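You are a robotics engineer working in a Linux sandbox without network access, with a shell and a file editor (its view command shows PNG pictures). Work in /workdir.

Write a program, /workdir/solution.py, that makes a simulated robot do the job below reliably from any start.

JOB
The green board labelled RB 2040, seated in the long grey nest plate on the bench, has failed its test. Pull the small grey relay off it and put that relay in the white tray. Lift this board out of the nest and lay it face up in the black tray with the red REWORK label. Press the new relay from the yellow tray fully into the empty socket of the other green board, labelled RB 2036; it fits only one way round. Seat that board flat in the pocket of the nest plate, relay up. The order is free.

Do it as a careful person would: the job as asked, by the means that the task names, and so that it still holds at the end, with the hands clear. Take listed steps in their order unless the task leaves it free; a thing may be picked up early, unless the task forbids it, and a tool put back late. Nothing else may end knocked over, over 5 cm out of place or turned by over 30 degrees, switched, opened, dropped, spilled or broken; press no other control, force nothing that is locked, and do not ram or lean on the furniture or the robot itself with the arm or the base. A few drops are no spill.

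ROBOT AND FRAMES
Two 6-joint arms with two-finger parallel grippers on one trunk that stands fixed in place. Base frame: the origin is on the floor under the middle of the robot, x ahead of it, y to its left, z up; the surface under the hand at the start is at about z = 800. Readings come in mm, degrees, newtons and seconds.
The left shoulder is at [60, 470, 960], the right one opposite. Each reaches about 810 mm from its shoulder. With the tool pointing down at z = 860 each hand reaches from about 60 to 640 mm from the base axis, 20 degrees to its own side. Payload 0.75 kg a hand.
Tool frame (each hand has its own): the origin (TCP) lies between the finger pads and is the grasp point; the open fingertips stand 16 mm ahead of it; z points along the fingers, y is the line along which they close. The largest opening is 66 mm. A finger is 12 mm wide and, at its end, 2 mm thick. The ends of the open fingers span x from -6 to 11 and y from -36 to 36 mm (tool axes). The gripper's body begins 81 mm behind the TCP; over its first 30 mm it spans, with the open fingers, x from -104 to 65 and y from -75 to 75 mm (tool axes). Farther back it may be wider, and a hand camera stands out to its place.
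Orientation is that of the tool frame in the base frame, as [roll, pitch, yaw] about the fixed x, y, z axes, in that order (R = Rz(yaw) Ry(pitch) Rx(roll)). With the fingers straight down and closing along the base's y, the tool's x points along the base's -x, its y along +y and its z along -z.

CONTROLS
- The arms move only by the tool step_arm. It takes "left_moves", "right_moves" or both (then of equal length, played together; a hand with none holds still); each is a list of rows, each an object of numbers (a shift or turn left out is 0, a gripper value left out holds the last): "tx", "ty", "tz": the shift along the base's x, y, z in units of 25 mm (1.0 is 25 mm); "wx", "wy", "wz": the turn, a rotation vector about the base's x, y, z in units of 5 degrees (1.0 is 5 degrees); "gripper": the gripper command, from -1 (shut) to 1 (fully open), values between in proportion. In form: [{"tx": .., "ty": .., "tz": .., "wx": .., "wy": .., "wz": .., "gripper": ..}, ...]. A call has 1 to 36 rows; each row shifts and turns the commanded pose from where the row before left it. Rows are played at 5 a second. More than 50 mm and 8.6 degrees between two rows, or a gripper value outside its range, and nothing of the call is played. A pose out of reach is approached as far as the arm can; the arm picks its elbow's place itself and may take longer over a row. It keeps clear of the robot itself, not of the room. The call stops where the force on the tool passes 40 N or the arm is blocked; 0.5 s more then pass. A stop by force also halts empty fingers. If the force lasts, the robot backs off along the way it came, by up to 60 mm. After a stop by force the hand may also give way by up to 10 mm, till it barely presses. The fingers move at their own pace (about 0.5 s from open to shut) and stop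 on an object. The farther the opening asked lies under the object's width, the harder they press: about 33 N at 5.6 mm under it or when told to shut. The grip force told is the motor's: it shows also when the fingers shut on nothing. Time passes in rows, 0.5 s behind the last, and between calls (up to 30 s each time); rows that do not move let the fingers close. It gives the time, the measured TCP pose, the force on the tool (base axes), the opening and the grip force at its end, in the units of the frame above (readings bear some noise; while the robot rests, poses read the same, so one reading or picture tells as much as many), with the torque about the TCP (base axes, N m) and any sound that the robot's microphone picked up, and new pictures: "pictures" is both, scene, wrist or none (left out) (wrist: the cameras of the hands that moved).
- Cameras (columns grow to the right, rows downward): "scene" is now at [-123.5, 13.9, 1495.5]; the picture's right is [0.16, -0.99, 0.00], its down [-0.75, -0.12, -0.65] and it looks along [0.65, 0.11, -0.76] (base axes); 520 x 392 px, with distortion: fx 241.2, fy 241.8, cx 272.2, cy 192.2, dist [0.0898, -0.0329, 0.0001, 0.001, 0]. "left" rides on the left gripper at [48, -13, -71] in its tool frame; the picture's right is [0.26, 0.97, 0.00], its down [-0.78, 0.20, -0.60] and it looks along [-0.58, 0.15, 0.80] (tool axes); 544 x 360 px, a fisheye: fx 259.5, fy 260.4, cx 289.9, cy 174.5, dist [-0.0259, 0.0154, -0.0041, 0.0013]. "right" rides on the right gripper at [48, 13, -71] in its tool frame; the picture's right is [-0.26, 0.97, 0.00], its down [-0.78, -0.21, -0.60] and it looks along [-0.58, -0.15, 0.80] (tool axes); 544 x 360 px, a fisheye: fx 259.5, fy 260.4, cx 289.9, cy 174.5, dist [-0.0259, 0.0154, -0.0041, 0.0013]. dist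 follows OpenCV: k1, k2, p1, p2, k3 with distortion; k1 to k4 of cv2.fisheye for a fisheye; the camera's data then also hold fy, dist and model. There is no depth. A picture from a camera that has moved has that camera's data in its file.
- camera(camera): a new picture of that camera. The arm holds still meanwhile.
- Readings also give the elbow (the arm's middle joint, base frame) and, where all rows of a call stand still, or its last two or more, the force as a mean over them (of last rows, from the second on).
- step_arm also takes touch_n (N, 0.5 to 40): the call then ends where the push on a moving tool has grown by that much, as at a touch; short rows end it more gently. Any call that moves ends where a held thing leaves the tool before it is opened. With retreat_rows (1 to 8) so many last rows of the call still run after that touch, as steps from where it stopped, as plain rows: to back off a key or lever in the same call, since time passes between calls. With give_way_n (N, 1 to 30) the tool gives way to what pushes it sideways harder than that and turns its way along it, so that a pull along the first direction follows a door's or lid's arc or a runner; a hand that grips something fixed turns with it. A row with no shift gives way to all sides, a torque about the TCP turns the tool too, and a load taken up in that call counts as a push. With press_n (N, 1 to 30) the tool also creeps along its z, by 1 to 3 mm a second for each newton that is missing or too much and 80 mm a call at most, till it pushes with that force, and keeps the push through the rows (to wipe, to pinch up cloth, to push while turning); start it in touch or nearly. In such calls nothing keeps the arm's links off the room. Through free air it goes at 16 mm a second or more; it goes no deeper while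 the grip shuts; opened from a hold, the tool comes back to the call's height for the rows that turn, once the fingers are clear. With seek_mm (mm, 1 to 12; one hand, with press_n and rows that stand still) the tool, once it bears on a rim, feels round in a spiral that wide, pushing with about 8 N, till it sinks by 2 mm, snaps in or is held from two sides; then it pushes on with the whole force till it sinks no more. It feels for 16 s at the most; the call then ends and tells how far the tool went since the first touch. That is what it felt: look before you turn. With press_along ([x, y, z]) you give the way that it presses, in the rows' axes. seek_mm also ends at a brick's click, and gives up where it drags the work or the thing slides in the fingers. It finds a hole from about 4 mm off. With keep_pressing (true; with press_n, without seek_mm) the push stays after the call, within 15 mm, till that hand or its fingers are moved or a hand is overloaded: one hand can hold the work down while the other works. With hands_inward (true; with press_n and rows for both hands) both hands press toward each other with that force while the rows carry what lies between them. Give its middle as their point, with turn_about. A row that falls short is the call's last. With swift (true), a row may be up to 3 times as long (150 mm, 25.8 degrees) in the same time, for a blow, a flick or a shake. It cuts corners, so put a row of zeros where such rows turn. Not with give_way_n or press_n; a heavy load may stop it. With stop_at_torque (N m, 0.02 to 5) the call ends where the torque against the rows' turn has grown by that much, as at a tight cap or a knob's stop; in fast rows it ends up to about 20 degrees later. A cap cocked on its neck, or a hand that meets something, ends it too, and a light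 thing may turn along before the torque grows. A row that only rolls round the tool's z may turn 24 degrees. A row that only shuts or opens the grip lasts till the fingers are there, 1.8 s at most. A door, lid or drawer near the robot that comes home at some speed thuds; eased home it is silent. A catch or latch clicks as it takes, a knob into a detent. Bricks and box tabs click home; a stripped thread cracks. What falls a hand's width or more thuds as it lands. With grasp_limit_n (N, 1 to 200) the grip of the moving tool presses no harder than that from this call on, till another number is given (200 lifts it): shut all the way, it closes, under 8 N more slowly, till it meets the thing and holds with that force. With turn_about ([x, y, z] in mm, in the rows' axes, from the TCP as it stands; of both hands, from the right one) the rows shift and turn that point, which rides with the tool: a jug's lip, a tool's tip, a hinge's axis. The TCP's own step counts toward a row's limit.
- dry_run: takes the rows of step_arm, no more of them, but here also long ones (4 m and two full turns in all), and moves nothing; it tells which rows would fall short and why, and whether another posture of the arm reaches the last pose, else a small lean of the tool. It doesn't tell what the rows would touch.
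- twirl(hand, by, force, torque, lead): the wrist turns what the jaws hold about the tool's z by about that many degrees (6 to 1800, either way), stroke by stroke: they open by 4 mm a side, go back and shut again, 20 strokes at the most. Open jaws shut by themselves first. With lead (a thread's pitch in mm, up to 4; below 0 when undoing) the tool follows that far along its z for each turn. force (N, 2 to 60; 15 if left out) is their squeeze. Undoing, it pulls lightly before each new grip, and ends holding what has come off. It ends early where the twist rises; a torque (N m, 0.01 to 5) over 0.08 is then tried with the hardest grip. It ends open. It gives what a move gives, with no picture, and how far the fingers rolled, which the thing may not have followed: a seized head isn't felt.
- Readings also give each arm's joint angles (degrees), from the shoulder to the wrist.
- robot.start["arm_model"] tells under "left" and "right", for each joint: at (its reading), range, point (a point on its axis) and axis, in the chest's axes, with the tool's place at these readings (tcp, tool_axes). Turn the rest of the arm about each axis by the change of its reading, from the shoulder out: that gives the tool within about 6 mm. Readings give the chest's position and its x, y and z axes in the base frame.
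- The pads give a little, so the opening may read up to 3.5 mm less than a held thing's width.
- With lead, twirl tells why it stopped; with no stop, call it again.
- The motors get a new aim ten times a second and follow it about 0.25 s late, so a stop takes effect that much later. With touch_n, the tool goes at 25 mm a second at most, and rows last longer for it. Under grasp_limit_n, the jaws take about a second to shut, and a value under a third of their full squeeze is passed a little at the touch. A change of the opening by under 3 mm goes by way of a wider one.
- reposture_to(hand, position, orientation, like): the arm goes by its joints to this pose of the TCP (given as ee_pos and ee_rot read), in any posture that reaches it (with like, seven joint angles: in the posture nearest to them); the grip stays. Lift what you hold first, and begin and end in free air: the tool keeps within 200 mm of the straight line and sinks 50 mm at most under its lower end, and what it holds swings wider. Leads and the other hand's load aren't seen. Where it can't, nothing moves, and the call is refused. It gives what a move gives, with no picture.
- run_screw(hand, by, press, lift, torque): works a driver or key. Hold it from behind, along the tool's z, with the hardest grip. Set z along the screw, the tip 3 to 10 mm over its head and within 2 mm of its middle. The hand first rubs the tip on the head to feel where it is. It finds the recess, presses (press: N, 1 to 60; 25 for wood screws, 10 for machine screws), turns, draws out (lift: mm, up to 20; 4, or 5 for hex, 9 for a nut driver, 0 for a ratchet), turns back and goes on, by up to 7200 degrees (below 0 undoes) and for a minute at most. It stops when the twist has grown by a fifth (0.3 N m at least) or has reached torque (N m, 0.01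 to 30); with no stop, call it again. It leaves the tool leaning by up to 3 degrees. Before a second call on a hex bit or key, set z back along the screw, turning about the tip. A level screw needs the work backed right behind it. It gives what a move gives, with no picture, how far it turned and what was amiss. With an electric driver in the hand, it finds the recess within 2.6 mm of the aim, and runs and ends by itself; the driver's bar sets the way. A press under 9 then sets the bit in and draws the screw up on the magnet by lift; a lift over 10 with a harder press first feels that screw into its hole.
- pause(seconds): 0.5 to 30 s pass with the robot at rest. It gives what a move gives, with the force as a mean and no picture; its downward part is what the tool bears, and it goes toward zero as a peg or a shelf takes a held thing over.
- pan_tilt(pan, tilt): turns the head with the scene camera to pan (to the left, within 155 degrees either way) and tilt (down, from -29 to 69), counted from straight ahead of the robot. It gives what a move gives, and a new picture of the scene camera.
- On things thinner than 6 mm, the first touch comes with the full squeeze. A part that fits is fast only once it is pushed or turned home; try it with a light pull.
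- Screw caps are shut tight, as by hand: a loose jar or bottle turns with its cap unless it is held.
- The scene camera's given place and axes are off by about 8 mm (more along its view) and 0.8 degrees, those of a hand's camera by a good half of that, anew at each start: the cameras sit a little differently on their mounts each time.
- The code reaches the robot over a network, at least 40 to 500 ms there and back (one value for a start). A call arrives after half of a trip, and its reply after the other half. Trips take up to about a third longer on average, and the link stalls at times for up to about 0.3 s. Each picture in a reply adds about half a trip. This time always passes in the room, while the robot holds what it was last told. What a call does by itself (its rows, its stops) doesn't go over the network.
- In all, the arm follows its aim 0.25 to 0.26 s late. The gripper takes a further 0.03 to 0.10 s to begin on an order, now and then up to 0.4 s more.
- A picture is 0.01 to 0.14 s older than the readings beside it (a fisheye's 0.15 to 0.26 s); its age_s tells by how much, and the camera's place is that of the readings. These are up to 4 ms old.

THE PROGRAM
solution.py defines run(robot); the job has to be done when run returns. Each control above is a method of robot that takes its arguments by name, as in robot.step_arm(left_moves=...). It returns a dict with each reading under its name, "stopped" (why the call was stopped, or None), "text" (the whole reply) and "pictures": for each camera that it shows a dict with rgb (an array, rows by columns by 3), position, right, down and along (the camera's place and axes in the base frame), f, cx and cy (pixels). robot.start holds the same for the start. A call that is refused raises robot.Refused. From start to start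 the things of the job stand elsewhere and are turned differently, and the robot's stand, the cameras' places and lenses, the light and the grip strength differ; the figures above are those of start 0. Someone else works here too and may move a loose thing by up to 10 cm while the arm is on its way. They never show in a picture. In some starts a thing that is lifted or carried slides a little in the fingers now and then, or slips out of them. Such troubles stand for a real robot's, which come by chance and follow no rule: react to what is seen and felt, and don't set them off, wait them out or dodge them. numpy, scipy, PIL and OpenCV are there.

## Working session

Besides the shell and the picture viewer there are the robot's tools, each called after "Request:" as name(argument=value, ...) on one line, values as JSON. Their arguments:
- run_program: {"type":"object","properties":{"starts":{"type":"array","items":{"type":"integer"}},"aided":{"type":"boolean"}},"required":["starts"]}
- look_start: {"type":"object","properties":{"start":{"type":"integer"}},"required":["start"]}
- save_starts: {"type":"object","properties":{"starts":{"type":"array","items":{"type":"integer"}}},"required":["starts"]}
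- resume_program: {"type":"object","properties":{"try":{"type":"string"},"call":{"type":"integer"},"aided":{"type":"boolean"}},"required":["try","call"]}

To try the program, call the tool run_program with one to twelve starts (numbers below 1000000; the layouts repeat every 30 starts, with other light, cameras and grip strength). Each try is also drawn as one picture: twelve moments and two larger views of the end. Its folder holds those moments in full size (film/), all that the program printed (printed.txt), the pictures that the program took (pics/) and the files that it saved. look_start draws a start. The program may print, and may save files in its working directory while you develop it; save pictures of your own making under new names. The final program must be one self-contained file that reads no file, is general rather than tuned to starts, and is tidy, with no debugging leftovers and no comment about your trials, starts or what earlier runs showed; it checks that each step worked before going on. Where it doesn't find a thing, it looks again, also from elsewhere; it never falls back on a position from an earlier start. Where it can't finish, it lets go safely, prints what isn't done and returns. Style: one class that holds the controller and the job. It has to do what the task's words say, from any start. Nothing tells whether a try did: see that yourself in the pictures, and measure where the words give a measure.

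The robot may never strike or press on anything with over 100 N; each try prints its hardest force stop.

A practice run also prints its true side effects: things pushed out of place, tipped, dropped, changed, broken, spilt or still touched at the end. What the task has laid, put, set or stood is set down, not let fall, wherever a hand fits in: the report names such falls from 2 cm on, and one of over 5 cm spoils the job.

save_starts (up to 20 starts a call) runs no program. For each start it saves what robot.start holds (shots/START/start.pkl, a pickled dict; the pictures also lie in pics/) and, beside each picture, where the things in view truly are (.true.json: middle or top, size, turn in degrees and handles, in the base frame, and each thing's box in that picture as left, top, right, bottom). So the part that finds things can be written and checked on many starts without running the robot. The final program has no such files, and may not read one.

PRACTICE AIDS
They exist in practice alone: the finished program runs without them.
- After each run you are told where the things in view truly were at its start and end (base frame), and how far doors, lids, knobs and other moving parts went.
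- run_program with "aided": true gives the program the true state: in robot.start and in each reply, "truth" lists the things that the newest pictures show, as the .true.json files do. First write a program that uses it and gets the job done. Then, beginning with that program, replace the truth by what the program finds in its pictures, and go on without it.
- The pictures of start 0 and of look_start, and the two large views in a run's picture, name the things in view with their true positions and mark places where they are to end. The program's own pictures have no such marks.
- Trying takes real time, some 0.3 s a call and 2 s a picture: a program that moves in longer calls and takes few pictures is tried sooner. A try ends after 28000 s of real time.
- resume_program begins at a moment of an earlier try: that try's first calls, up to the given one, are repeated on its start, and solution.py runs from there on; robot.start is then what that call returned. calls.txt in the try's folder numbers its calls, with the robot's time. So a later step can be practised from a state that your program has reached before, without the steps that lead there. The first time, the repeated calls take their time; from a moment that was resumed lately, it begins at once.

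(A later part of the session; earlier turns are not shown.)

```bash
cd /workdir && ls -la . src dev runs && cat src/a_geom.py src/b_fingers.py
```

```text
.:
total 96
drwxr-xr-x 11 agent agent  4096 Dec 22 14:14 .
drwxr-xr-x 22 root  root   4096 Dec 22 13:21 ..
drwxr-xr-x  2 agent agent  4096 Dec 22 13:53 __pycache__
-rw-r--r--  1 agent agent   395 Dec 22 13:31 crop.py
drwxr-xr-x  2 agent agent  4096 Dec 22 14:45 dev
-rw-r--r--  1 agent agent   728 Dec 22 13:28 mont.py
-rw-r--r--  1 agent agent   486 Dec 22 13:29 mounts.py
drwxr-xr-x  2 agent agent  4096 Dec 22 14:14 old
drwxr-xr-x  2 agent agent  4096 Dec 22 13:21 pics
drwxr-xr-x 18 agent agent  4096 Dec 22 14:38 runs
drwxr-xr-x 22 agent agent  4096 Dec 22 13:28 shots
-rw-r--r--  1 agent agent 35602 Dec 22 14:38 solution.py
drwxr-xr-x  2 agent agent  4096 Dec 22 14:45 src
drwxr-xr-x  3 agent agent  4096 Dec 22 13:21 start0
-rw-r--r--  1 agent agent  1033 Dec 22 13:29 tab.py
drwxr-xr-x  2 agent agent  4096 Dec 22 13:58 view

dev:
total 265216
drwxr-xr-x  2 agent agent      4096 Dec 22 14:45 .
drwxr-xr-x 11 agent agent      4096 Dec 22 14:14 ..
-rw-r--r--  1 agent agent      2362 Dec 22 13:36 Ms.pkl
-rw-r--r--  1 agent agent      3369 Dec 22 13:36 Ms2.pkl
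-rw-r--r--  1 agent agent      1600 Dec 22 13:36 ba0.py
-rw-r--r--  1 agent agent      3493 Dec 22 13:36 ba1.py
-rw-r--r--  1 agent agent       902 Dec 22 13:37 ba2.py
-rw-r--r--  1 agent agent      2216 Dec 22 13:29 base.py
-rw-r--r--  1 agent agent      1161 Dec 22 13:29 e1.py
-rw-r--r--  1 agent agent      1543 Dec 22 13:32 e2.py
-rw-r--r--  1 agent agent      1481 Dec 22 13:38 e3.py
-rw-r--r--  1 agent agent       639 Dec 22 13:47 e4.py
-rw-r--r--  1 agent agent       609 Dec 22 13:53 e5.py
-rw-r--r--  1 agent agent      1316 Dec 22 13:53 e5r.py
-rw-r--r--  1 agent agent      1333 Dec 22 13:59 e6r.py
-rw-r--r--  1 agent agent      1951 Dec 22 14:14 e7r.py
-rw-r--r--  1 agent agent      3297 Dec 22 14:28 e8r.py
-rw-r--r--  1 agent agent      2316 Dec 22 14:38 e9r.py
-rw-r--r--  1 agent agent      4328 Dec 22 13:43 fing.py
-rw-r--r--  1 agent agent      2150 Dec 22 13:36 geo.py
-rw-r--r--  1 agent agent    139859 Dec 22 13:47 kin.pkl
-rw-r--r--  1 agent agent      2021 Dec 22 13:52 lib.py
-rw-r--r--  1 agent agent      1252 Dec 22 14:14 logwrap.py
-rw-r--r--  1 agent agent      1375 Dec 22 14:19 mkset.py
-rw-r--r--  1 agent agent      7107 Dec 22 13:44 mounts.pkl
-rw-r--r--  1 agent agent 267983824 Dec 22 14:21 set.pkl
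-rw-r--r--  1 agent agent      1273 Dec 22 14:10 t_bias.py
-rw-r--r--  1 agent agent       599 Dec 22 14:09 t_bias2.py
-rw-r--r--  1 agent agent      1573 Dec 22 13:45 t_board.py
-rw-r--r--  1 agent agent       674 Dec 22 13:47 t_fric.py
-rw-r--r--  1 agent agent       657 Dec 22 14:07 t_id.py
-rw-r--r--  1 agent agent      1922 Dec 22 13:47 t_kin.py
-rw-r--r--  1 agent agent       922 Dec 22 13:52 t_kp.py
-rw-r--r--  1 agent agent       798 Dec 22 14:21 t_rel0.py
-rw-r--r--  1 agent agent       724 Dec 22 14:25 t_rel1.py
-rw-r--r--  1 agent agent       663 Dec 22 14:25 t_rel2.py
-rw-r--r--  1 agent agent       614 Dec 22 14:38 t_rel3.py
-rw-r--r--  1 agent agent      1140 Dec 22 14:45 t_scene.py
-rw-r--r--  1 agent agent       766 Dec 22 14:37 t_shape.py
-rw-r--r--  1 agent agent       684 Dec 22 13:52 t_step.py
-rw-r--r--  1 agent agent       335 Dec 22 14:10 t_txt.py
-rw-r--r--  1 agent agent   3284612 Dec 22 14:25 top.npy

runs:
total 72
drwxr-xr-x 18 agent agent 4096 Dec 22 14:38 .
drwxr-xr-x 11 agent agent 4096 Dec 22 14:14 ..
drwxr-xr-x  3 agent agent 4096 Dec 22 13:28 002_start1
drwxr-xr-x  4 agent agent 4096 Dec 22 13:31 003_start0
drwxr-xr-x  4 agent agent 4096 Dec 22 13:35 004_start0
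drwxr-xr-x  4 agent agent 4096 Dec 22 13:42 005_start0
drwxr-xr-x  4 agent agent 4096 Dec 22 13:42 005_start16
drwxr-xr-x  4 agent agent 4096 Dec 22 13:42 005_start3
drwxr-xr-x  4 agent agent 4096 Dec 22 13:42 005_start5
drwxr-xr-x  4 agent agent 4096 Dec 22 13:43 005_start8
drwxr-xr-x  4 agent agent 4096 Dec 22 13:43 005_start9
drwxr-xr-x  4 agent agent 4096 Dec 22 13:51 006_start9
drwxr-xr-x  4 agent agent 4096 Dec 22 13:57 007_start4
drwxr-xr-x  4 agent agent 4096 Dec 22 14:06 008_start4
drwxr-xr-x  4 agent agent 4096 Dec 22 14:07 008_start9
drwxr-xr-x  4 agent agent 4096 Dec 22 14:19 009_start9
drwxr-xr-x  4 agent agent 4096 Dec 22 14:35 010_start9
drwxr-xr-x  4 agent agent 4096 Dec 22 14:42 011_start9

src:
total 60
drwxr-xr-x  2 agent agent 4096 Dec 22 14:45 .
drwxr-xr-x 11 agent agent 4096 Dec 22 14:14 ..
-rw-r--r--  1 agent agent 5867 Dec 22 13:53 a_geom.py
-rw-r--r--  1 agent agent 3226 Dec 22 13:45 b_fingers.py
-rw-r--r--  1 agent agent 4255 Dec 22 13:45 c_board.py
-rw-r--r--  1 agent agent 4391 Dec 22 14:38 c_relay.py
-rw-r--r--  1 agent agent 2830 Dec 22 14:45 c_scene.py
-rw-r--r--  1 agent agent 5368 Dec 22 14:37 d_arm.py
-rw-r--r--  1 agent agent 8318 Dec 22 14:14 m_ctrl.py
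import cv2
import numpy as np
from scipy import ndimage
from scipy.optimize import least_squares
from scipy.spatial import cKDTree
from scipy.spatial.transform import Rotation

# ---------------------------------------------------------------- rigid poses (mm, degrees)

inv, norm = np.linalg.inv, np.linalg.norm


def pose(turn=None, place=(0, 0, 0)):
    out = np.eye(4)
    out[:3, 3] = place
    if turn is not None:
        out[:3, :3] = turn
    return out


def shift(x=0.0, y=0.0, z=0.0):
    return pose(place=(x, y, z))


def spin(x=0.0, y=0.0, z=0.0):
    return pose(cv2.Rodrigues(np.radians([x, y, z]).astype(float))[0])


def from_vector(v):
    return shift(*v[:3]) @ spin(*v[3:])


def to_vector(m):
    return np.r_[m[:3, 3], Rotation.from_matrix(m[:3, :3]).as_rotvec(degrees=True)]


def between(a, b):
    """Shift and rotation vector, in the base's axes, that lead from pose a to pose b."""
    return to_vector(pose(b[:3, :3] @ a[:3, :3].T, b[:3, 3] - a[:3, 3]))


def moved(a, step):
    return pose(spin(*step[3:])[:3, :3] @ a[:3, :3], a[:3, 3] + step[:3])


def apply(m, points):
    return np.asarray(points, float) @ m[:3, :3].T + m[:3, 3]


def yaw_of(m):
    return np.degrees(np.arctan2(m[1, 0], m[0, 0]))


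def tilt_of(m):
    return np.degrees(np.arccos(np.clip(m[2, 2], -1, 1)))


def flat(x, y, z, yaw):
    return shift(x, y, z) @ spin(z=yaw)


def wrap(angle, period=360.0):
    return (angle + period / 2) % period - period / 2


def grid(*axes):
    return np.stack(np.meshgrid(*axes, indexing='ij'), -1).reshape(-1, len(axes))


def solve(residuals, size, scale=None, prior=None, rounds=4):
    """Gauss-Newton from zero; residuals beyond scale count less, the prior's count in full."""
    x = np.zeros(size)

    def both(v):
        return np.r_[residuals(v), prior(v)] if prior else residuals(v)

    for _ in range(rounds):
        r = both(x)
        weight = np.ones(len(r))
        if scale:
            count = len(r) - (len(prior(x)) if prior else 0)
            weight[:count] = 1 / np.sqrt(scale ** 2 + r[:count] ** 2)
        slopes = np.stack([(both(x + 1e-3 * e) - r) / 1e-3 for e in np.eye(size)], 1) * weight[:, None]
        x -= np.linalg.solve(slopes.T @ slopes + 1e-6 * np.eye(size), slopes.T @ (r * weight))
    return x


# ---------------------------------------------------------------- cameras

def project(pic, points):
    """Pixels of points given in the camera's frame."""
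    x, y, z = np.moveaxis(points, -1, 0)
    k = pic.get('dist', np.zeros(5))
    if pic.get('model') == 'fisheye':
        r = np.hypot(x, y) + 1e-9
        t = np.arctan2(r, z)
        s = t * np.polyval([k[3], k[2], k[1], k[0], 1], t * t) / r
        a, b = x * s, y * s
    else:
        x, y = x / np.maximum(z, 1.0), y / np.maximum(z, 1.0)
        r2 = np.minimum(x * x + y * y, 2.8)
        s = np.polyval([k[4], k[1], k[0], 1], r2)
        a, b = x * s + k[3] * r2, y * s + k[2] * r2
    return np.stack([pic['f'] * a + pic['cx'], pic.get('fy', pic['f']) * b + pic['cy']], -1)


def rays(pic, pixels):
    """Unit directions, in the frame of a hand's camera, of these pixels."""
    a = (pixels[..., 0] - pic['cx']) / pic['f']
    b = (pixels[..., 1] - pic['cy']) / pic['fy']
    k = pic['dist']
    t = d = np.hypot(a, b) + 1e-9
    for _ in range(6):
        t = d / np.polyval([k[3], k[2], k[1], k[0], 1], t * t)
    return np.stack([np.sin(t) * a / d, np.sin(t) * b / d, np.cos(t)], -1)


def on_plane(pic, camera, pixels, z):
    """x and y where the pixels' rays meet the level plane at height z."""
    d = rays(pic, pixels) @ camera[:3, :3].T
    return camera[:2, 3] + d[..., :2] * ((z - camera[2, 3]) / np.minimum(d[..., 2:], -1e-3))


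def sample(image, pixels, mode=cv2.INTER_LINEAR):
    """Image values at an array of pixels of any shape; zero outside the picture."""
    count = pixels.size // 2
    padded = np.zeros((-(-max(count, 1) // 1024) * 1024, 2), np.float32)
    padded[:count] = np.clip(pixels.reshape(-1, 2), -9, 9999)
    values = cv2.remap(image, padded.reshape(-1, 1024, 2), None, mode)
    return values.reshape((-1,) + image.shape[2:])[:count].reshape(pixels.shape[:-1] + image.shape[2:])


def grey_of(pic):
    return pic['rgb'].astype(np.float32).mean(2)


def blur(image, sigma):
    return cv2.GaussianBlur(image, (0, 0), sigma)


def edge_pixels(pic, seen, edges):
    """Pixels and outward picture normals of edge points (rows of point, tangent, outward)."""
    point, along, out = edges[:, 0], edges[:, 1], edges[:, 2]
    at = project(pic, apply(seen, point))
    tangent = project(pic, apply(seen, point + 0.1 * along)) - at
    normal = tangent[:, ::-1] * [1, -1] / (norm(tangent, axis=1)[:, None] + 1e-12)
    outward = project(pic, apply(seen, point + 0.1 * out)) - at
    return at, normal * np.sign((outward * normal).sum(1))[:, None]


def find_steps(image, at, normal, reach, signed=True):
    """The strongest rise (or, unsigned, change) of the image along each normal: pixel and slope."""
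    s = np.arange(-reach - 3, reach + 3.01, 0.125)
    line = at[:, None] + s[None, :, None] * normal[:, None]
    slope = 8 * ndimage.gaussian_filter1d(sample(image, line), 6, axis=1, order=1)[:, 24:-24]
    if not signed:
        slope = norm(slope.reshape(slope.shape[:2] + (-1,)), axis=2)
    best = slope.argmax(1)
    inner = (best > 0) & (best < slope.shape[1] - 1)
    return line[np.arange(len(at)), best + 24], slope.max(1) * inner


def segment(start, along, steps, outward):
    return [(np.add(start, np.multiply(t, along)), along, outward) for t in steps]


def given_pose(pic):
    axes = np.c_[pic['right'], pic['down'], pic['along']]
    return pose(Rotation.from_matrix(axes).as_matrix(), pic['position'])


def mean_pose(poses):
    poses = np.array(poses)
    return pose(Rotation.from_matrix(poses[:, :3, :3]).mean().as_matrix(), poses[:, :3, 3].mean(0))


# ---------------------------------------------------------------- the fingers, as the hand's camera sees them

TIP = np.array([3.4, 0.0, 16.0])      # middle between the fingers' end edges, tool frame
TIP_HALF = 4.87                       # half the length of an end edge
TIP_THICK = 1.95
FRONT_FLARE, BACK_FLARE, OUTER_FLARE, INNER_FLARE = 0.2, 0.364, 0.438, 0.101


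def finger_edges(gap):
    """The outline of both wide open fingers."""
    y, rows = gap / 2, []
    rows += segment(TIP + [0, y, 0], (1, 0, 0), np.linspace(-3, 3, 8), (0, 0, 1))
    rows += segment(TIP + [-TIP_HALF, y, 0], (-BACK_FLARE, INNER_FLARE, -1), np.linspace(2, 44, 20), (-1, 0, 0))
    rows += segment(TIP + [TIP_HALF, y + TIP_THICK, 0], (FRONT_FLARE, OUTER_FLARE, -1),
                    np.linspace(2, 26, 14), (0, 1, 0))
    rows = np.array(rows, float)
    return np.concatenate([rows, rows * [1, -1, 1]])


def fit_mount(views, given):
    """The camera's pose in the tool frame from (picture, gap) pairs, and the share of outline that agrees."""
    pic, gap = views[0]
    edges = finger_edges(gap)
    _, normal = edge_pixels(pic, inv(given), edges)
    offsets = grid(np.arange(-14, 14.1), np.arange(-11, 11.1), np.arange(-22, 22.1))
    at = project(pic, apply(inv(given), edges[None, :, 0] - offsets[:, None]))
    grey = blur(grey_of(pic), 1.5)
    contrast = np.tanh((sample(grey, at + 3 * normal) - sample(grey, at - 3 * normal)) / 60)
    mount = shift(*offsets[contrast.mean(1).argmax()]) @ given
    for reach in (6, 3, 2):
        found = []
        for pic, gap in views:
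            edges = finger_edges(gap)
            at, normal = edge_pixels(pic, inv(mount), edges)
            step, slope = find_steps(grey_of(pic), at, normal, reach)
            found.append((pic, edges[slope > 8, 0], step[slope > 8], normal[slope > 8]))

        def misses(v):
            seen = inv(mount @ from_vector(v))
            return np.concatenate([((project(p, apply(seen, e)) - s) * n).sum(1) for p, e, s, n in found])

        def prior(v):
            return to_vector(inv(given) @ mount @ from_vector(v)) / [4, 4, 8, 0.25, 0.25, 0.25]

        mount = mount @ from_vector(solve(misses, 6, reach / 8, prior))
    return mount, (abs(misses(np.zeros(6))) < 0.6).sum() / (len(edges) * len(views))


def open_view(pic, mount, gap):
    """1 where the picture shows the room, 0 on the fingers and at the picture's border."""
    height, width = pic['rgb'].shape[:2]
    mask = np.zeros((height, width), np.uint8)
    cv2.circle(mask, (int(pic['cx']), int(pic['cy'])), int(1.06 * pic['f']), 1, -1)
    for side in (1, -1):
        rings = []
        for t in np.arange(0, 73, 8.0):
            xs = (TIP_HALF + FRONT_FLARE * t, -TIP_HALF - BACK_FLARE * t)
            ys = (gap / 2 + INNER_FLARE * t, gap / 2 + TIP_THICK + OUTER_FLARE * t)
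            rings.append(project(pic, apply(inv(mount), [TIP + [x, side * y, -t] for x in xs for y in ys])))
        for near, far in zip(rings, rings[1:]):
            cv2.fillConvexPoly(mask, cv2.convexHull(np.round(np.r_[near, far]).astype(np.int32)), 0)
    mask[[0, -1]] = mask[:, [0, -1]] = 0
    return cv2.erode(mask, cv2.getStructuringElement(cv2.MORPH_ELLIPSE, (5, 5))).astype(np.float32)
```

```bash
cd /workdir && cat src/c_board.py src/c_relay.py src/c_scene.py
```

```text
# ---------------------------------------------------------------- the boards
# Board frame: origin in the middle of the upper face, x toward the socket's end, y toward the label.

BOARD_HALF = np.array([50.0, 35.0])
BOARD_THICK = 1.6
VIAS = np.pad([
    (27.26, 30.39), (39.83, 30.88), (35.89, 27.11), (38.22, 26.56), (42.91, 26.89), (23.77, 22.95),
    (-31.77, 20.38), (-6.02, 18.82), (9.10, 17.47), (-8.43, 14.69), (42.41, 3.57), (40.42, 1.93), (37.88, 1.42),
    (44.07, -4.96), (39.28, -7.29), (38.85, -13.77), (42.61, -15.67), (44.16, -27.22), (34.04, -5.53),
    (6.51, -7.06), (1.42, -6.90), (-0.34, -3.92), (-3.75, -3.60), (-3.16, -11.34), (-5.06, -14.09),
    (-5.12, -16.25), (1.62, -15.53), (-0.76, -24.49), (-33.06, -29.88), (-37.15, -22.69), (-32.35, -13.73),
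    (-27.18, -11.39), (-26.63, 0.32), (-20.65, -15.38), (25.28, -18.38), (-27.10, 19.09), (-21.43, 13.19),
    (-31.87, -10.08), (43.85, -18.89)], ((0, 0), (0, 1)))


def bright_dots(pic):
    """Pixels of the small round bright spots that lie on green."""
    if 'dots' in pic:
        return pic['dots']
    rgb = pic['rgb'].astype(np.float32)
    light = np.log(rgb[..., 0] + 0.5 * rgb[..., 1] + 20)
    r = blur(light, 1.0) - blur(light, 2.0)
    green = (greenness(blur(rgb, 1.5)) > 0.07).astype(np.uint8)
    green = cv2.dilate(cv2.morphologyEx(green, cv2.MORPH_CLOSE, np.ones((31, 31))), np.ones((9, 9)))
    j, i = np.nonzero((r == cv2.dilate(r, np.ones((3, 3)))) & (r > 0.012) & (green > 0) & (pic['open'] > 0))
    dx, dy = (r[j, i + 1] - r[j, i - 1]) / 2, (r[j + 1, i] - r[j - 1, i]) / 2
    xx, yy = r[j, i + 1] + r[j, i - 1] - 2 * r[j, i], r[j + 1, i] + r[j - 1, i] - 2 * r[j, i]
    xy = (r[j + 1, i + 1] + r[j - 1, i - 1] - r[j + 1, i - 1] - r[j - 1, i + 1]) / 4
    det = np.maximum(xx * yy - xy * xy, 1e-12)
    dots = np.c_[i - (yy * dx - xy * dy) / det, j - (xx * dy - xy * dx) / det]
    pic['dots'] = dots[det > 0.15 * (xx + yy) ** 2]
    return pic['dots']


def greenness(rgb):
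    return (rgb[..., 1] - np.maximum(rgb[..., 0], 0.92 * rgb[..., 2])) / (rgb[..., 1] + 25)


def fit_board(pic, seen, reaches=(4, 2.5, 1.5, 0.9)):
    """Refines a board's pose in the camera's frame on its vias; gives the pose and how many agree."""
    dots = bright_dots(pic)
    if len(dots) < 8:
        return seen, 0
    tree, start = cKDTree(dots), seen
    for reach in reaches:
        distance, nearest = tree.query(project(pic, apply(seen, VIAS)))
        vias, spots = VIAS[distance < reach], dots[nearest[distance < reach]]
        if len(vias) < 6:
            return start, 0
        seen = seen @ from_vector(solve(
            lambda v: (project(pic, apply(seen @ from_vector(v), vias)) - spots).ravel(), 6, reach / 5,
            lambda v: to_vector(inv(start) @ seen @ from_vector(v)) / [10, 10, 10, 3, 3, 5], 3))
    distance, nearest = tree.query(project(pic, apply(seen, VIAS)))
    return seen, len(set(nearest[distance < 0.5]))


def search_board(pic, guess, radius, swing):
    """Looks for a board within radius and swing of a guessed pose in the camera's frame."""
    spots = on_plane(pic, inv(guess), bright_dots(pic), 0.0)
    spots = spots[norm(spots, axis=1) < radius + 62]
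    best = guess, 0
    if len(spots) < 8:
        return best
    cell, guesses = 1.25, []
    cells = int(2 * radius / cell) + 1
    eye = inv(guess)[:3, 3]
    for yaw, scale in grid(np.arange(-swing, swing + 0.1, 2.5), np.arange(0.88, 1.13, 0.04)):
        votes = (spots[:, None] - scale * apply(spin(z=yaw), VIAS)[None, :, :2]).reshape(-1, 2)
        votes = ((votes[abs(votes).max(1) < radius] + radius) / cell).astype(int)
        tally = np.bincount(votes[:, 0] * cells + votes[:, 1], minlength=cells * cells).reshape(cells, cells)
        tally = tally[1:, 1:] + tally[:-1, 1:] + tally[1:, :-1] + tally[:-1, :-1]
        place = (np.array(np.unravel_index(tally.argmax(), tally.shape)) + 1) * cell - radius
        guesses.append((tally.max(), *(eye + (np.r_[place, 0] - eye) / scale), yaw))
    for _, x, y, z, yaw in sorted(guesses, reverse=True)[:25]:
        seen, count = fit_board(pic, guess @ flat(x, y, z, yaw), (3, 3, 2.5, 1.5, 0.9))
        if count > best[1]:
            best = seen, count
        if count >= 22:
            break
    return best


# ---------------------------------------------------------------- the relays
# Relay frame: origin in the middle of the top, x along the print. The notch for the socket's key is at -x.

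RELAY_HALF = np.array([14.0, 6.0])
RELAY_HIGH = 12.0
SEATED = shift(18, 4, 13.88)          # a relay that is fully home, in its board's frame
PRINT = (                             # the strokes of "24 V 8 A"
    ((-11.35, 1.15), (-10.85, 1.6), (-10.05, 1.75), (-9.3, 1.5), (-9.2, 0.85), (-9.6, 0.2), (-11.35, -1.4), (-9, -1.45)),
    ((-6.35, -1.55), (-6.35, 1.75), (-6.7, 1.7), (-8.3, -0.65), (-5.5, -0.65)),
    ((-3.4, 1.8), (-2.15, -1.5), (-1.85, -1.5), (-0.55, 1.8)),
    ((4.45, 0.2), (3.6, 0.55), (3.5, 1.3), (4.45, 1.7), (5.4, 1.3), (5.3, 0.55), (4.45, 0.2), (3.45, -0.3),
     (3.45, -1.05), (4.45, -1.5), (5.5, -1.05), (5.5, -0.3), (4.45, 0.2)),
    ((7.85, -1.55), (9.1, 1.75), (9.5, 1.75), (10.85, -1.55)), ((8.3, -0.5), (10.3, -0.5)))


def print_pattern(points, sigma):
    """How bright the print is at these points of the top, under a blur of sigma millimetres."""
    canvas = np.zeros((320, 640), np.float32)
    strokes = [np.round(20 * np.add(stroke, (16, 8))).astype(np.int32) for stroke in PRINT]
    cv2.polylines(canvas, strokes, False, 1.0, 15)
    return sample(blur(canvas, 20 * sigma), 20 * (points[..., :2] + (16, 8)))


def fit_relay(pic, seen, spread):
    """Refines a relay's pose in the camera's frame on its print; gives the pose and the correlation.

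    spread tells how far each shift and turn, in the relay's own axes, may be off."""
    points = grid(np.arange(-12.6, 12.3, 0.35), np.arange(-3.4, 3.7, 0.35), [0])
    shown = sample(pic['open'], project(pic, apply(seen, points))) > 0.99
    if shown.mean() < 0.6:
        return seen, 0.0
    points, start = points[shown], seen
    x, y = points[:, 0], points[:, 1]
    shading = np.linalg.qr(np.c_[x ** 0, x, x * x, x ** 3, y, x * y])[0]

    def contrast(values):
        values = values - shading @ (shading.T @ values)
        return values / (values.std() + 1e-6)

    for sigma in (1.5, 0.6):
        grey = blur(grey_of(pic), sigma).astype(float)
        wanted = contrast(print_pattern(points, np.hypot(sigma, 0.9) * norm(seen[:3, 3]) / pic['f']))

        def misses(v):
            pixels = project(pic, apply(seen @ from_vector(v), points))
            return contrast(ndimage.map_coordinates(grey, pixels.T[::-1], order=1, mode='nearest')) - wanted

        seen = seen @ from_vector(solve(misses, 6, 0.7, lambda v: to_vector(inv(start) @ seen @ from_vector(v)) / spread, 6))
    return seen, 1 - (misses(np.zeros(6)) ** 2).mean() / 2


def search_relays(pic, guess, radius, swing, rise=2.0):
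    """Upright relays within radius and swing of a guessed pose in the camera's frame: (pose, correlation), best first."""
    cell = 0.5
    across = np.arange(-radius - 16, radius + 16.1, cell)
    view = sample(grey_of(pic), project(pic, apply(guess, grid(across, across, [0])))).reshape(len(across), -1)
    view = blur(view, 0.8) - blur(view, 3.0)
    patch = grid(np.arange(-16, 16.1, cell), np.arange(-16, 16.1, cell), [0]).reshape(65, 65, 3)
    sigma = 0.9 * norm(guess[:3, 3]) / pic['f']
    trials = grid(np.arange(-swing, swing + 0.1, 5.0), (0.96, 1.0, 1.04))
    turned = np.array([apply(spin(z=-yaw), patch) / scale for yaw, scale in trials])
    guesses, eye = [], inv(guess)[:3, 3]
    for (yaw, scale), points, pattern in zip(trials, turned, print_pattern(turned, sigma)):
        window = (abs(points[..., :2]) < (12.7, 3.8)).all(-1).astype(np.float32)
        pattern = (blur(pattern, 0.8) - blur(pattern, 3.0)) * window
        energy = cv2.matchTemplate(view * view + 0.5, window, cv2.TM_CCORR)
        match = cv2.matchTemplate(view, pattern / norm(pattern), cv2.TM_CCORR) / np.sqrt(np.maximum(energy, 1))
        for i, j in np.argwhere((match == cv2.dilate(match, np.ones((31, 31)))) & (match > 0.4)):
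            place = np.array([i * cell - radius, j * cell - radius, 0])
            guesses.append((match[i, j], *(eye + (place - eye) / scale), yaw))
    found = [fit_relay(pic, guess @ flat(*g[1:]), [3, 3, rise, 0.05, 0.05, 5]) for g in sorted(guesses, reverse=True)[:10]]
    best = []
    for seen, match in sorted(found, key=lambda f: -f[1]):
        if all(norm(seen[:3, 3] - other[:3, 3]) > 14 for other, _ in best):
            best.append((seen, match))
    return best


# ---------------------------------------------------------------- the bench, as the head's camera sees it

BENCH = 800.0
BENCH_CELL = 2.5
BENCH_X, BENCH_Y = np.arange(120, 760, BENCH_CELL), np.arange(-680, 700, BENCH_CELL)
TRAY_FLOOR = 4.0
TRAYS = dict(white=(70, 60, 35), black=(130, 70, 22), yellow=(70, 60, 18))     # half length, half width, height


def top_view(pic, image, height):
    points = apply(inv(pic['pose']), grid(BENCH_X, BENCH_Y, [BENCH + height]))
    return sample(image, project(pic, points).reshape(len(BENCH_X), len(BENCH_Y), 2))


def colour_maps(pic):
    """For each colour, a picture that is high on it; a step of 1 is a faint but clear edge."""
    rgb = pic['rgb'].astype(np.float32)
    bench = top_view(pic, rgb, 0).reshape(-1, 3)
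    bench = np.median(bench[bench.sum(1) > np.median(bench.sum(1))], axis=0)
    red, green, blue = np.moveaxis(np.log(rgb / bench + 0.1), -1, 0)
    return dict(white=blue / 0.04, black=-np.minimum(green, -0.15) / 0.12,
                yellow=np.maximum(np.minimum(red, green) - blue, 0.15) / 0.15,
                green=np.clip(green - np.maximum(red, blue - 0.05), 0.02, 0.25) / 0.04)


def find_outlines(pic, colour, half, height):
    """Rectangles of this colour and size at this height: (pose, share of the outline that shows), best first."""
    if 'colours' not in pic:
        pic['colours'] = colour_maps(pic)
    shown = (top_view(pic, pic['open'], height) > 0.99).astype(np.float32)
    slopes = 3 * np.array(np.gradient(blur(top_view(pic, pic['colours'][colour], height), 1.0)))
    slopes *= shown / np.sqrt(1 + (slopes ** 2).sum(0))
    inflow = -np.gradient(slopes[0], axis=0) - np.gradient(slopes[1], axis=1)
    reach = int(norm(half) / BENCH_CELL) + 2
    patch = grid(*[np.arange(-reach, reach + 1.0)] * 2, [0]).reshape(2 * reach + 1, -1, 3)
    yaws, scores = np.arange(0, 180, 3.0), []
    for yaw in yaws:
        inside = np.clip(np.divide(half, BENCH_CELL) + 0.5 - abs(apply(spin(z=-yaw), patch)[..., :2]), 0, 1).prod(-1)
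        scores.append(cv2.filter2D(inflow, -1, inside.astype(np.float32), borderType=cv2.BORDER_CONSTANT))
    scores = ndimage.gaussian_filter(np.array(scores), (0.5, 1, 1), mode='wrap') * BENCH_CELL / (4 * sum(half))
    best = scores.max(0)
    peaks = np.argwhere((best == cv2.dilate(best, np.ones((45, 45)))) & (best > 0.2))
    found = [(flat(BENCH_X[i], BENCH_Y[j], BENCH, yaws[scores[:, i, j].argmax()]), best[i, j]) for i, j in peaks]
    return sorted(found, key=lambda f: -f[1])


def find_trays(pic, colour):
    """The white tray shows by its rim, the others by their outline, which their height widens."""
    *half, height = TRAYS[colour]
    if colour == 'white':
        return find_outlines(pic, colour, np.add(half, 2), height)
    return find_outlines(pic, colour, np.add(half, 4), 0.7 * height)
```

```bash
cd /workdir && cat src/d_arm.py src/m_ctrl.py
```

```text
# ---------------------------------------------------------------- the arms' kinematics
# Joints: waist, shoulder (from upright), elbow (from straight), forearm roll, wrist bend, tool roll.

DOWN = np.diag([-1.0, 1.0, -1.0, 1.0])                   # fingers down, camera on the robot's side
JOINT_LOW = np.array([-150, -40, 26, -125, 12, -166])    # the part of the joints' ranges that is used
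JOINT_HIGH = np.array([150, 77, 150, 125, 120, 166])


def arm_chain(model, chest):
    shoulder, elbow, wrist = np.array(model['point'], float)[[1, 3, 5]]
    return dict(shoulder=shoulder + chest, upper=norm(elbow - shoulder), fore=norm(wrist - elbow),
                hand=norm(model['tcp'] - wrist))


def forward(chain, angles):
    """The tool's pose, and the fingertips' shift for one degree of each joint."""
    frame, points, axes = shift(*chain['shoulder']), [], []
    for axis, angle, length in zip((2, 1, 1, 2, 1, 2), angles, (0, chain['upper'], chain['fore'], 0, chain['hand'], 0)):
        points.append(frame[:3, 3])
        axes.append(frame[:3, axis])
        frame = frame @ spin(*angle * np.eye(3)[axis]) @ shift(z=length)
    return frame, np.radians(np.cross(axes, apply(frame, TIP) - np.array(points))).T


def inverse(chain, tools):
    """Joint angles, elbow up, for one pose of the tool or an array of them."""
    x, y, z = np.moveaxis(tools[..., :3, 3] - chain['hand'] * tools[..., :3, 2] - chain['shoulder'], -1, 0)
    a, b = chain['upper'], chain['fore']
    waist = np.arctan2(y, x)
    elbow = np.arccos(np.clip((x * x + y * y + z * z - a * a - b * b) / (2 * a * b), -1, 1))
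    shoulder = np.arctan2(np.hypot(x, y), z) - np.arctan2(b * np.sin(elbow), a + b * np.cos(elbow))
    forearm = Rotation.from_euler('ZY', np.stack([waist, shoulder + elbow], -1)).as_matrix()
    r = np.swapaxes(forearm, -1, -2) @ tools[..., :3, :3]
    return np.degrees(np.stack([waist, shoulder, elbow, np.arctan2(r[..., 1, 2], r[..., 0, 2]),
                                np.arccos(np.clip(r[..., 2, 2], -1, 1)), np.arctan2(r[..., 2, 1], -r[..., 2, 0])], -1))


def spare_angle(angles):
    """How far the tightest joint is from the end of its range."""
    return np.minimum(angles - JOINT_LOW, JOINT_HIGH - angles).min(-1)


def straight_path(chain, start, goal):
    """Finely spaced joint angles that take the fingertips straight from start to goal; None if there are none.

    A turn about the upright keeps what the hand holds level. It may go either way round, and early or late."""
    ends = inverse(chain, np.array([start, goal]))
    change = goal[:3, :3] @ start[:3, :3].T
    swing = np.degrees(np.arctan2(change[1, 0] - change[0, 1], change[0, 0] + change[1, 1]))
    lean = between(start, spin(z=-swing) @ goal)[3:]
    t = np.linspace(0, 1, 81)[:, None]
    tools = np.tile(np.eye(4), (len(t), 1, 1))
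    for yaw in (swing, swing - np.copysign(360, swing)):
        for share in (t, np.clip(4 * t, 0, 1), np.clip(4 * t - 3, 0, 1), np.clip(4 * t - 1.5, 0, 1)):
            turns = (Rotation.from_rotvec(share * [0, 0, yaw], degrees=True)
                     * Rotation.from_rotvec(share * lean, degrees=True))
            tools[:, :3, :3] = turns.as_matrix() @ start[:3, :3]
            tools[:, :3, 3] = (1 - t) * apply(start, TIP) + t * apply(goal, TIP) - tools[:, :3, :3] @ TIP
            path = inverse(chain, tools)
            if (spare_angle(path).min() > min(0, spare_angle(ends[0])) - 1 and path[:, 2].min() > 12
                    and abs(np.diff(path, axis=0)).max() < 60):
                return path
    return None


def paced(chain, path, step):
    """The path in rows that start and end gently and go at most step millimetres each."""
    ends = [apply(forward(chain, angles)[0], TIP) for angles in path[[0, -1]]]
    turns = abs(np.diff(path, axis=0))
    effort = np.maximum(norm(turns, axis=1) / min(8.0, step / 2), norm(ends[1] - ends[0]) / len(turns) / step)
    effort = np.r_[0, np.cumsum(effort + 1e-9)]
    t = np.linspace(0, 1, max(2, int(np.ceil(1.5 * effort[-1]))) + 1)
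    return np.array([np.interp(t * t * (3 - 2 * t) * effort[-1], effort, joint) for joint in path.T]).T


def hand_at(point, yaw=0.0, pitch=0.0, roll=0.0):
    """The tool's pose with its fingertips at point; the camera looks toward yaw, pitch leans the hand away from it."""
    return shift(*point) @ spin(z=yaw) @ spin(x=roll) @ spin(y=pitch) @ DOWN @ shift(*-TIP)


def hand_balls(hand):
    """Spheres (x, y, z, radius; tool frame) that cover a hand, from the middle of its fingers to its wrist."""
    side = -1 if hand == 'left' else 1
    pairs = [(1, 14, -12, 12), (0, 19, -30, 17), (-1, 24, -52, 24), (-3, 20, -90, 22), (-3, 58, -90, 21),
             (-88, 10, -113, 21), (-60, 10, -122, 18)]
    singles = [(51, 13 * side, -81, 15), (-12, 0, -118, 32), (0, 0, -160, 45), (0, 0, -195, 40)]
    return np.r_[pairs, np.multiply(pairs, (1, -1, 1, 1)), singles]


def ball_places(tools, balls):
    return np.einsum('...ij,nj->...ni', tools[..., :3, :3], balls[:, :3]) + tools[..., None, :3, 3]


def hands_apart(left, right):
    """The free distance between the hands at these poses, or arrays of poses."""
    a, b = hand_balls('left'), hand_balls('right')
    distance = norm(ball_places(left, a)[..., :, None, :] - ball_places(right, b)[..., None, :, :], axis=-1)
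    return (distance - a[:, 3, None] - b[:, 3]).min((-1, -2))


# ---------------------------------------------------------------- the controller and the job

HANDS = ('left', 'right')
WIDE = 66.0
SAG = np.array([0, 0.11, 0.1, 0, 0, 0])                  # degrees for each mm that a degree lifts the fingertips
FRICTION = np.array([0.18, 0.1, 0.45, 0.2, 0.3, 0.15])   # degrees by which a moving joint trails its aim
LOAD_FRICTION = np.array([0, 0.12, 0, 0, 0, 0])
GIVE = np.array([0.5, 0.5, 0.5, 1.0, 1.0, 1.0])          # degrees for each N m


class Trouble(Exception):
    """A step did not work."""


class RelayJob:
    """Drives both arms and does the job."""

    def __init__(self, robot):
        self.robot = robot
        self.now = dict(robot.start)
        chest = np.array(self.now['chest position'], float)
        self.chain = {h: arm_chain(self.now['arm_model'][h], chest) for h in HANDS}
        self.read = {h: self.reading(h) for h in HANDS}
        self.command = {h: self.first_command(h) for h in HANDS}
        self.drift = {h: np.zeros((6, 2)) for h in HANDS}
        self.doubt = {h: np.tile(np.diag([0.3, 0.02]), (6, 1, 1)) for h in HANDS}
        self.offsets = {h: np.zeros(6) for h in HANDS}
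        self.sightings = {h: [] for h in HANDS}
        self.given = {h: [] for h in HANDS}
        self.mount = {}
        self.setup()

    # ------------------------------------------------------------ where the hands are

    def reading(self, hand):
        turn = Rotation.from_euler('xyz', self.now[hand + '_ee_rot'], degrees=True).as_matrix()
        return pose(turn, self.now[hand + '_ee_pos'])

    def first_command(self, hand):
        """A hand that points nearly down has sagged a little from a command to point straight down."""
        read = self.read[hand]
        upright = flat(*read[:3, 3] + [0, 0, 5], yaw_of(read) + 180) @ DOWN
        return upright if norm(between(read, upright)[3:]) < 4 else read

    def gap(self, hand):
        return self.now[hand + '_finger_gap']

    def motor_angles(self, hand):
        return inverse(self.chain[hand], self.read[hand])

    def angles(self, hand):
        return self.motor_angles(hand) + self.offsets[hand]

    def tool(self, hand):
        """The tool's true pose, as far as it is known."""
        return forward(self.chain[hand], self.angles(hand))[0]

    def tips(self, hand):
        return apply(self.tool(hand), TIP)

    def calibrate(self, hand):
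        """Fits the joints' offsets so that the boards that this hand saw lie flat, low and still."""
        chain, sightings = self.chain[hand], self.sightings[hand]
        groups = np.array([s['group'] for s in sightings])
        spread = np.array([s['spread'] for s in sightings])[:, None] * [0.8, 0.8, 0.8, 0.4, 0.4, 0.15]

        def misses(change):
            boards = [forward(chain, s['angles'] + self.offsets[hand] + change)[0] @ s['board'] for s in sightings]
            miss = np.array([between(s['about'], b) for s, b in zip(sightings, boards)])
            for group in set(groups):
                miss[groups == group] -= miss[groups == group].mean(0) * [0.95, 0.95, 0, 0, 0, 1]
            miss[:, 2] -= 0.9 * miss[:, 2].mean()
            return (miss / spread).ravel()

        def prior(change):
            return (self.offsets[hand] + change) / [0.8, 0.6, 0.9, 2.5, 1.5, 3.0] / 3

        self.offsets[hand] = self.offsets[hand] + solve(misses, 6, 3.0, prior, 5)

    # ------------------------------------------------------------ moving

    def send(self, hand, commands, opening=None, **options):
        """Plays commanded poses as rows; gives the reason if the robot stopped them."""
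        rows, last = [], self.command[hand]
        for command in commands:
            step = between(last, command)
            parts = int(max(norm(step[:3]) / 48, norm(step[3:]) / 8.3)) + 1
            values = np.r_[step[:3] / 25, step[3:] / 5] / parts
            rows += [dict(zip(('tx', 'ty', 'tz', 'wx', 'wy', 'wz'), values.tolist())) for _ in range(parts)]
            last = command
        if opening is not None:
            rows[0]['gripper'] = float(np.clip(2 * opening / WIDE - 1, -1, 1))
        self.command[hand] = last
        for first in range(0, len(rows), 36):
            self.now = self.robot.step_arm(**{hand + '_moves': rows[first:first + 36]}, **options)
            self.read = {h: self.reading(h) for h in HANDS}
            if self.now['stopped']:
                self.command[hand] = self.read[hand]
                return self.now['stopped']
        return None

    def aim(self, hand, angles, ways=0.0, force=(0, 0, 0)):
        """The command that brings the joints to these angles when they come these ways (-1 to 1) and push so."""
        slopes = forward(self.chain[hand], angles)[1]
        bias, extra = self.drift[hand].T
        friction = FRICTION + LOAD_FRICTION * abs(slopes[2])
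        lead = SAG * slopes[2] + bias + np.clip(friction + extra, 0.5 * friction, 1.7 * friction) * ways
        lead = lead + GIVE * np.degrees(slopes.T @ force) / 1000
        return forward(self.chain[hand], angles - self.offsets[hand] + lead)[0]

    def learn(self, hand, miss, ways, travel):
        """A Kalman step on each joint's bias and friction, from how far short of its aim it came to rest."""
        for joint, doubt in enumerate(self.doubt[hand]):
            doubt += np.diag([0.002 + 0.004 * min(travel, 40), 0.0002 + 0.0002 * min(travel, 40)])
            effect = np.array([1, ways[joint]])
            gain = doubt @ effect / (effect @ doubt @ effect + (0.02 if abs(ways[joint]) > 0.9 else 0.3))
            self.drift[hand][joint] += gain * np.clip(miss[joint], -2, 2)
            doubt -= np.outer(gain, effect @ doubt)

    def follow(self, hand, path, free=True, **options):
        """Follows rows of joint angles, leading each joint by its friction; in free air it learns from the miss."""
        last = np.clip((path[-1] - path[max(0, len(path) - 4)]) / 0.08, -1, 1)
        ways = np.r_[np.clip((path[2:] - path[:-2]) / 0.08, -1, 1), [last]]
        aims = [self.aim(hand, path[0], 0.8 * ways[0])] + [self.aim(hand, *row) for row in zip(path[1:], ways)]
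        stopped = self.send(hand, aims + [aims[-1]] * 2 + [self.aim(hand, path[-1], 0.2 * last)], **options)
        if free and not stopped:
            self.learn(hand, path[-1] - self.angles(hand), last, abs(path[-1] - path[0]).max())
        return stopped

    def move(self, hand, goal, step=40.0, **options):
        path = straight_path(self.chain[hand], self.tool(hand), goal)
        if path is None:
            raise Trouble(f'the {hand} hand cannot reach {np.round(goal[:3, 3])}')
        return self.follow(hand, paced(self.chain[hand], path, step), **options)

    def nudge(self, hand, change):
        """Shifts the fingertips a little by the arm's three big joints; the wrist, which moves in jerks, rests."""
        angles = self.angles(hand)
        turn = np.r_[np.linalg.solve(forward(self.chain[hand], angles)[1][:, :3], change), 0, 0, 0]
        ways = np.clip(turn / 0.12, -1, 1)
        wrist = inverse(self.chain[hand], self.command[hand])[3:]
        count = int(norm(change) / 1.5) + 1
        aims = [self.aim(hand, angles + t * turn, ways) for t in np.r_[np.linspace(0, 1, count + 1), 1, 1, 1]]
        aims = [np.r_[inverse(self.chain[hand], a)[:3], wrist] for a in aims + [self.aim(hand, angles + turn, 0.2 * ways)]]
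        if not self.send(hand, [forward(self.chain[hand], a)[0] for a in aims]):
            self.learn(hand, (angles + turn - self.angles(hand)) * [1, 1, 1, 0, 0, 0], ways, 0)

    def set_fingers(self, hand, opening, **options):
        return self.send(hand, [self.command[hand]] * 2, opening, **options)

    # ------------------------------------------------------------ looking

    def picture(self, hand):
        """A picture of the hand's camera, with the camera's true pose and the part not hidden by the fingers."""
        pic = dict(self.robot.camera(camera=hand)['pictures'][hand])
        camera = given_pose(pic)
        self.given[hand].append(inv(self.reading(hand)) @ camera)
        self.read[hand] = camera @ inv(mean_pose(self.given[hand]))
        if hand in self.mount:
            pic['open'] = open_view(pic, self.mount[hand], self.gap(hand))
            pic['pose'] = self.tool(hand) @ self.mount[hand]
        return pic
```

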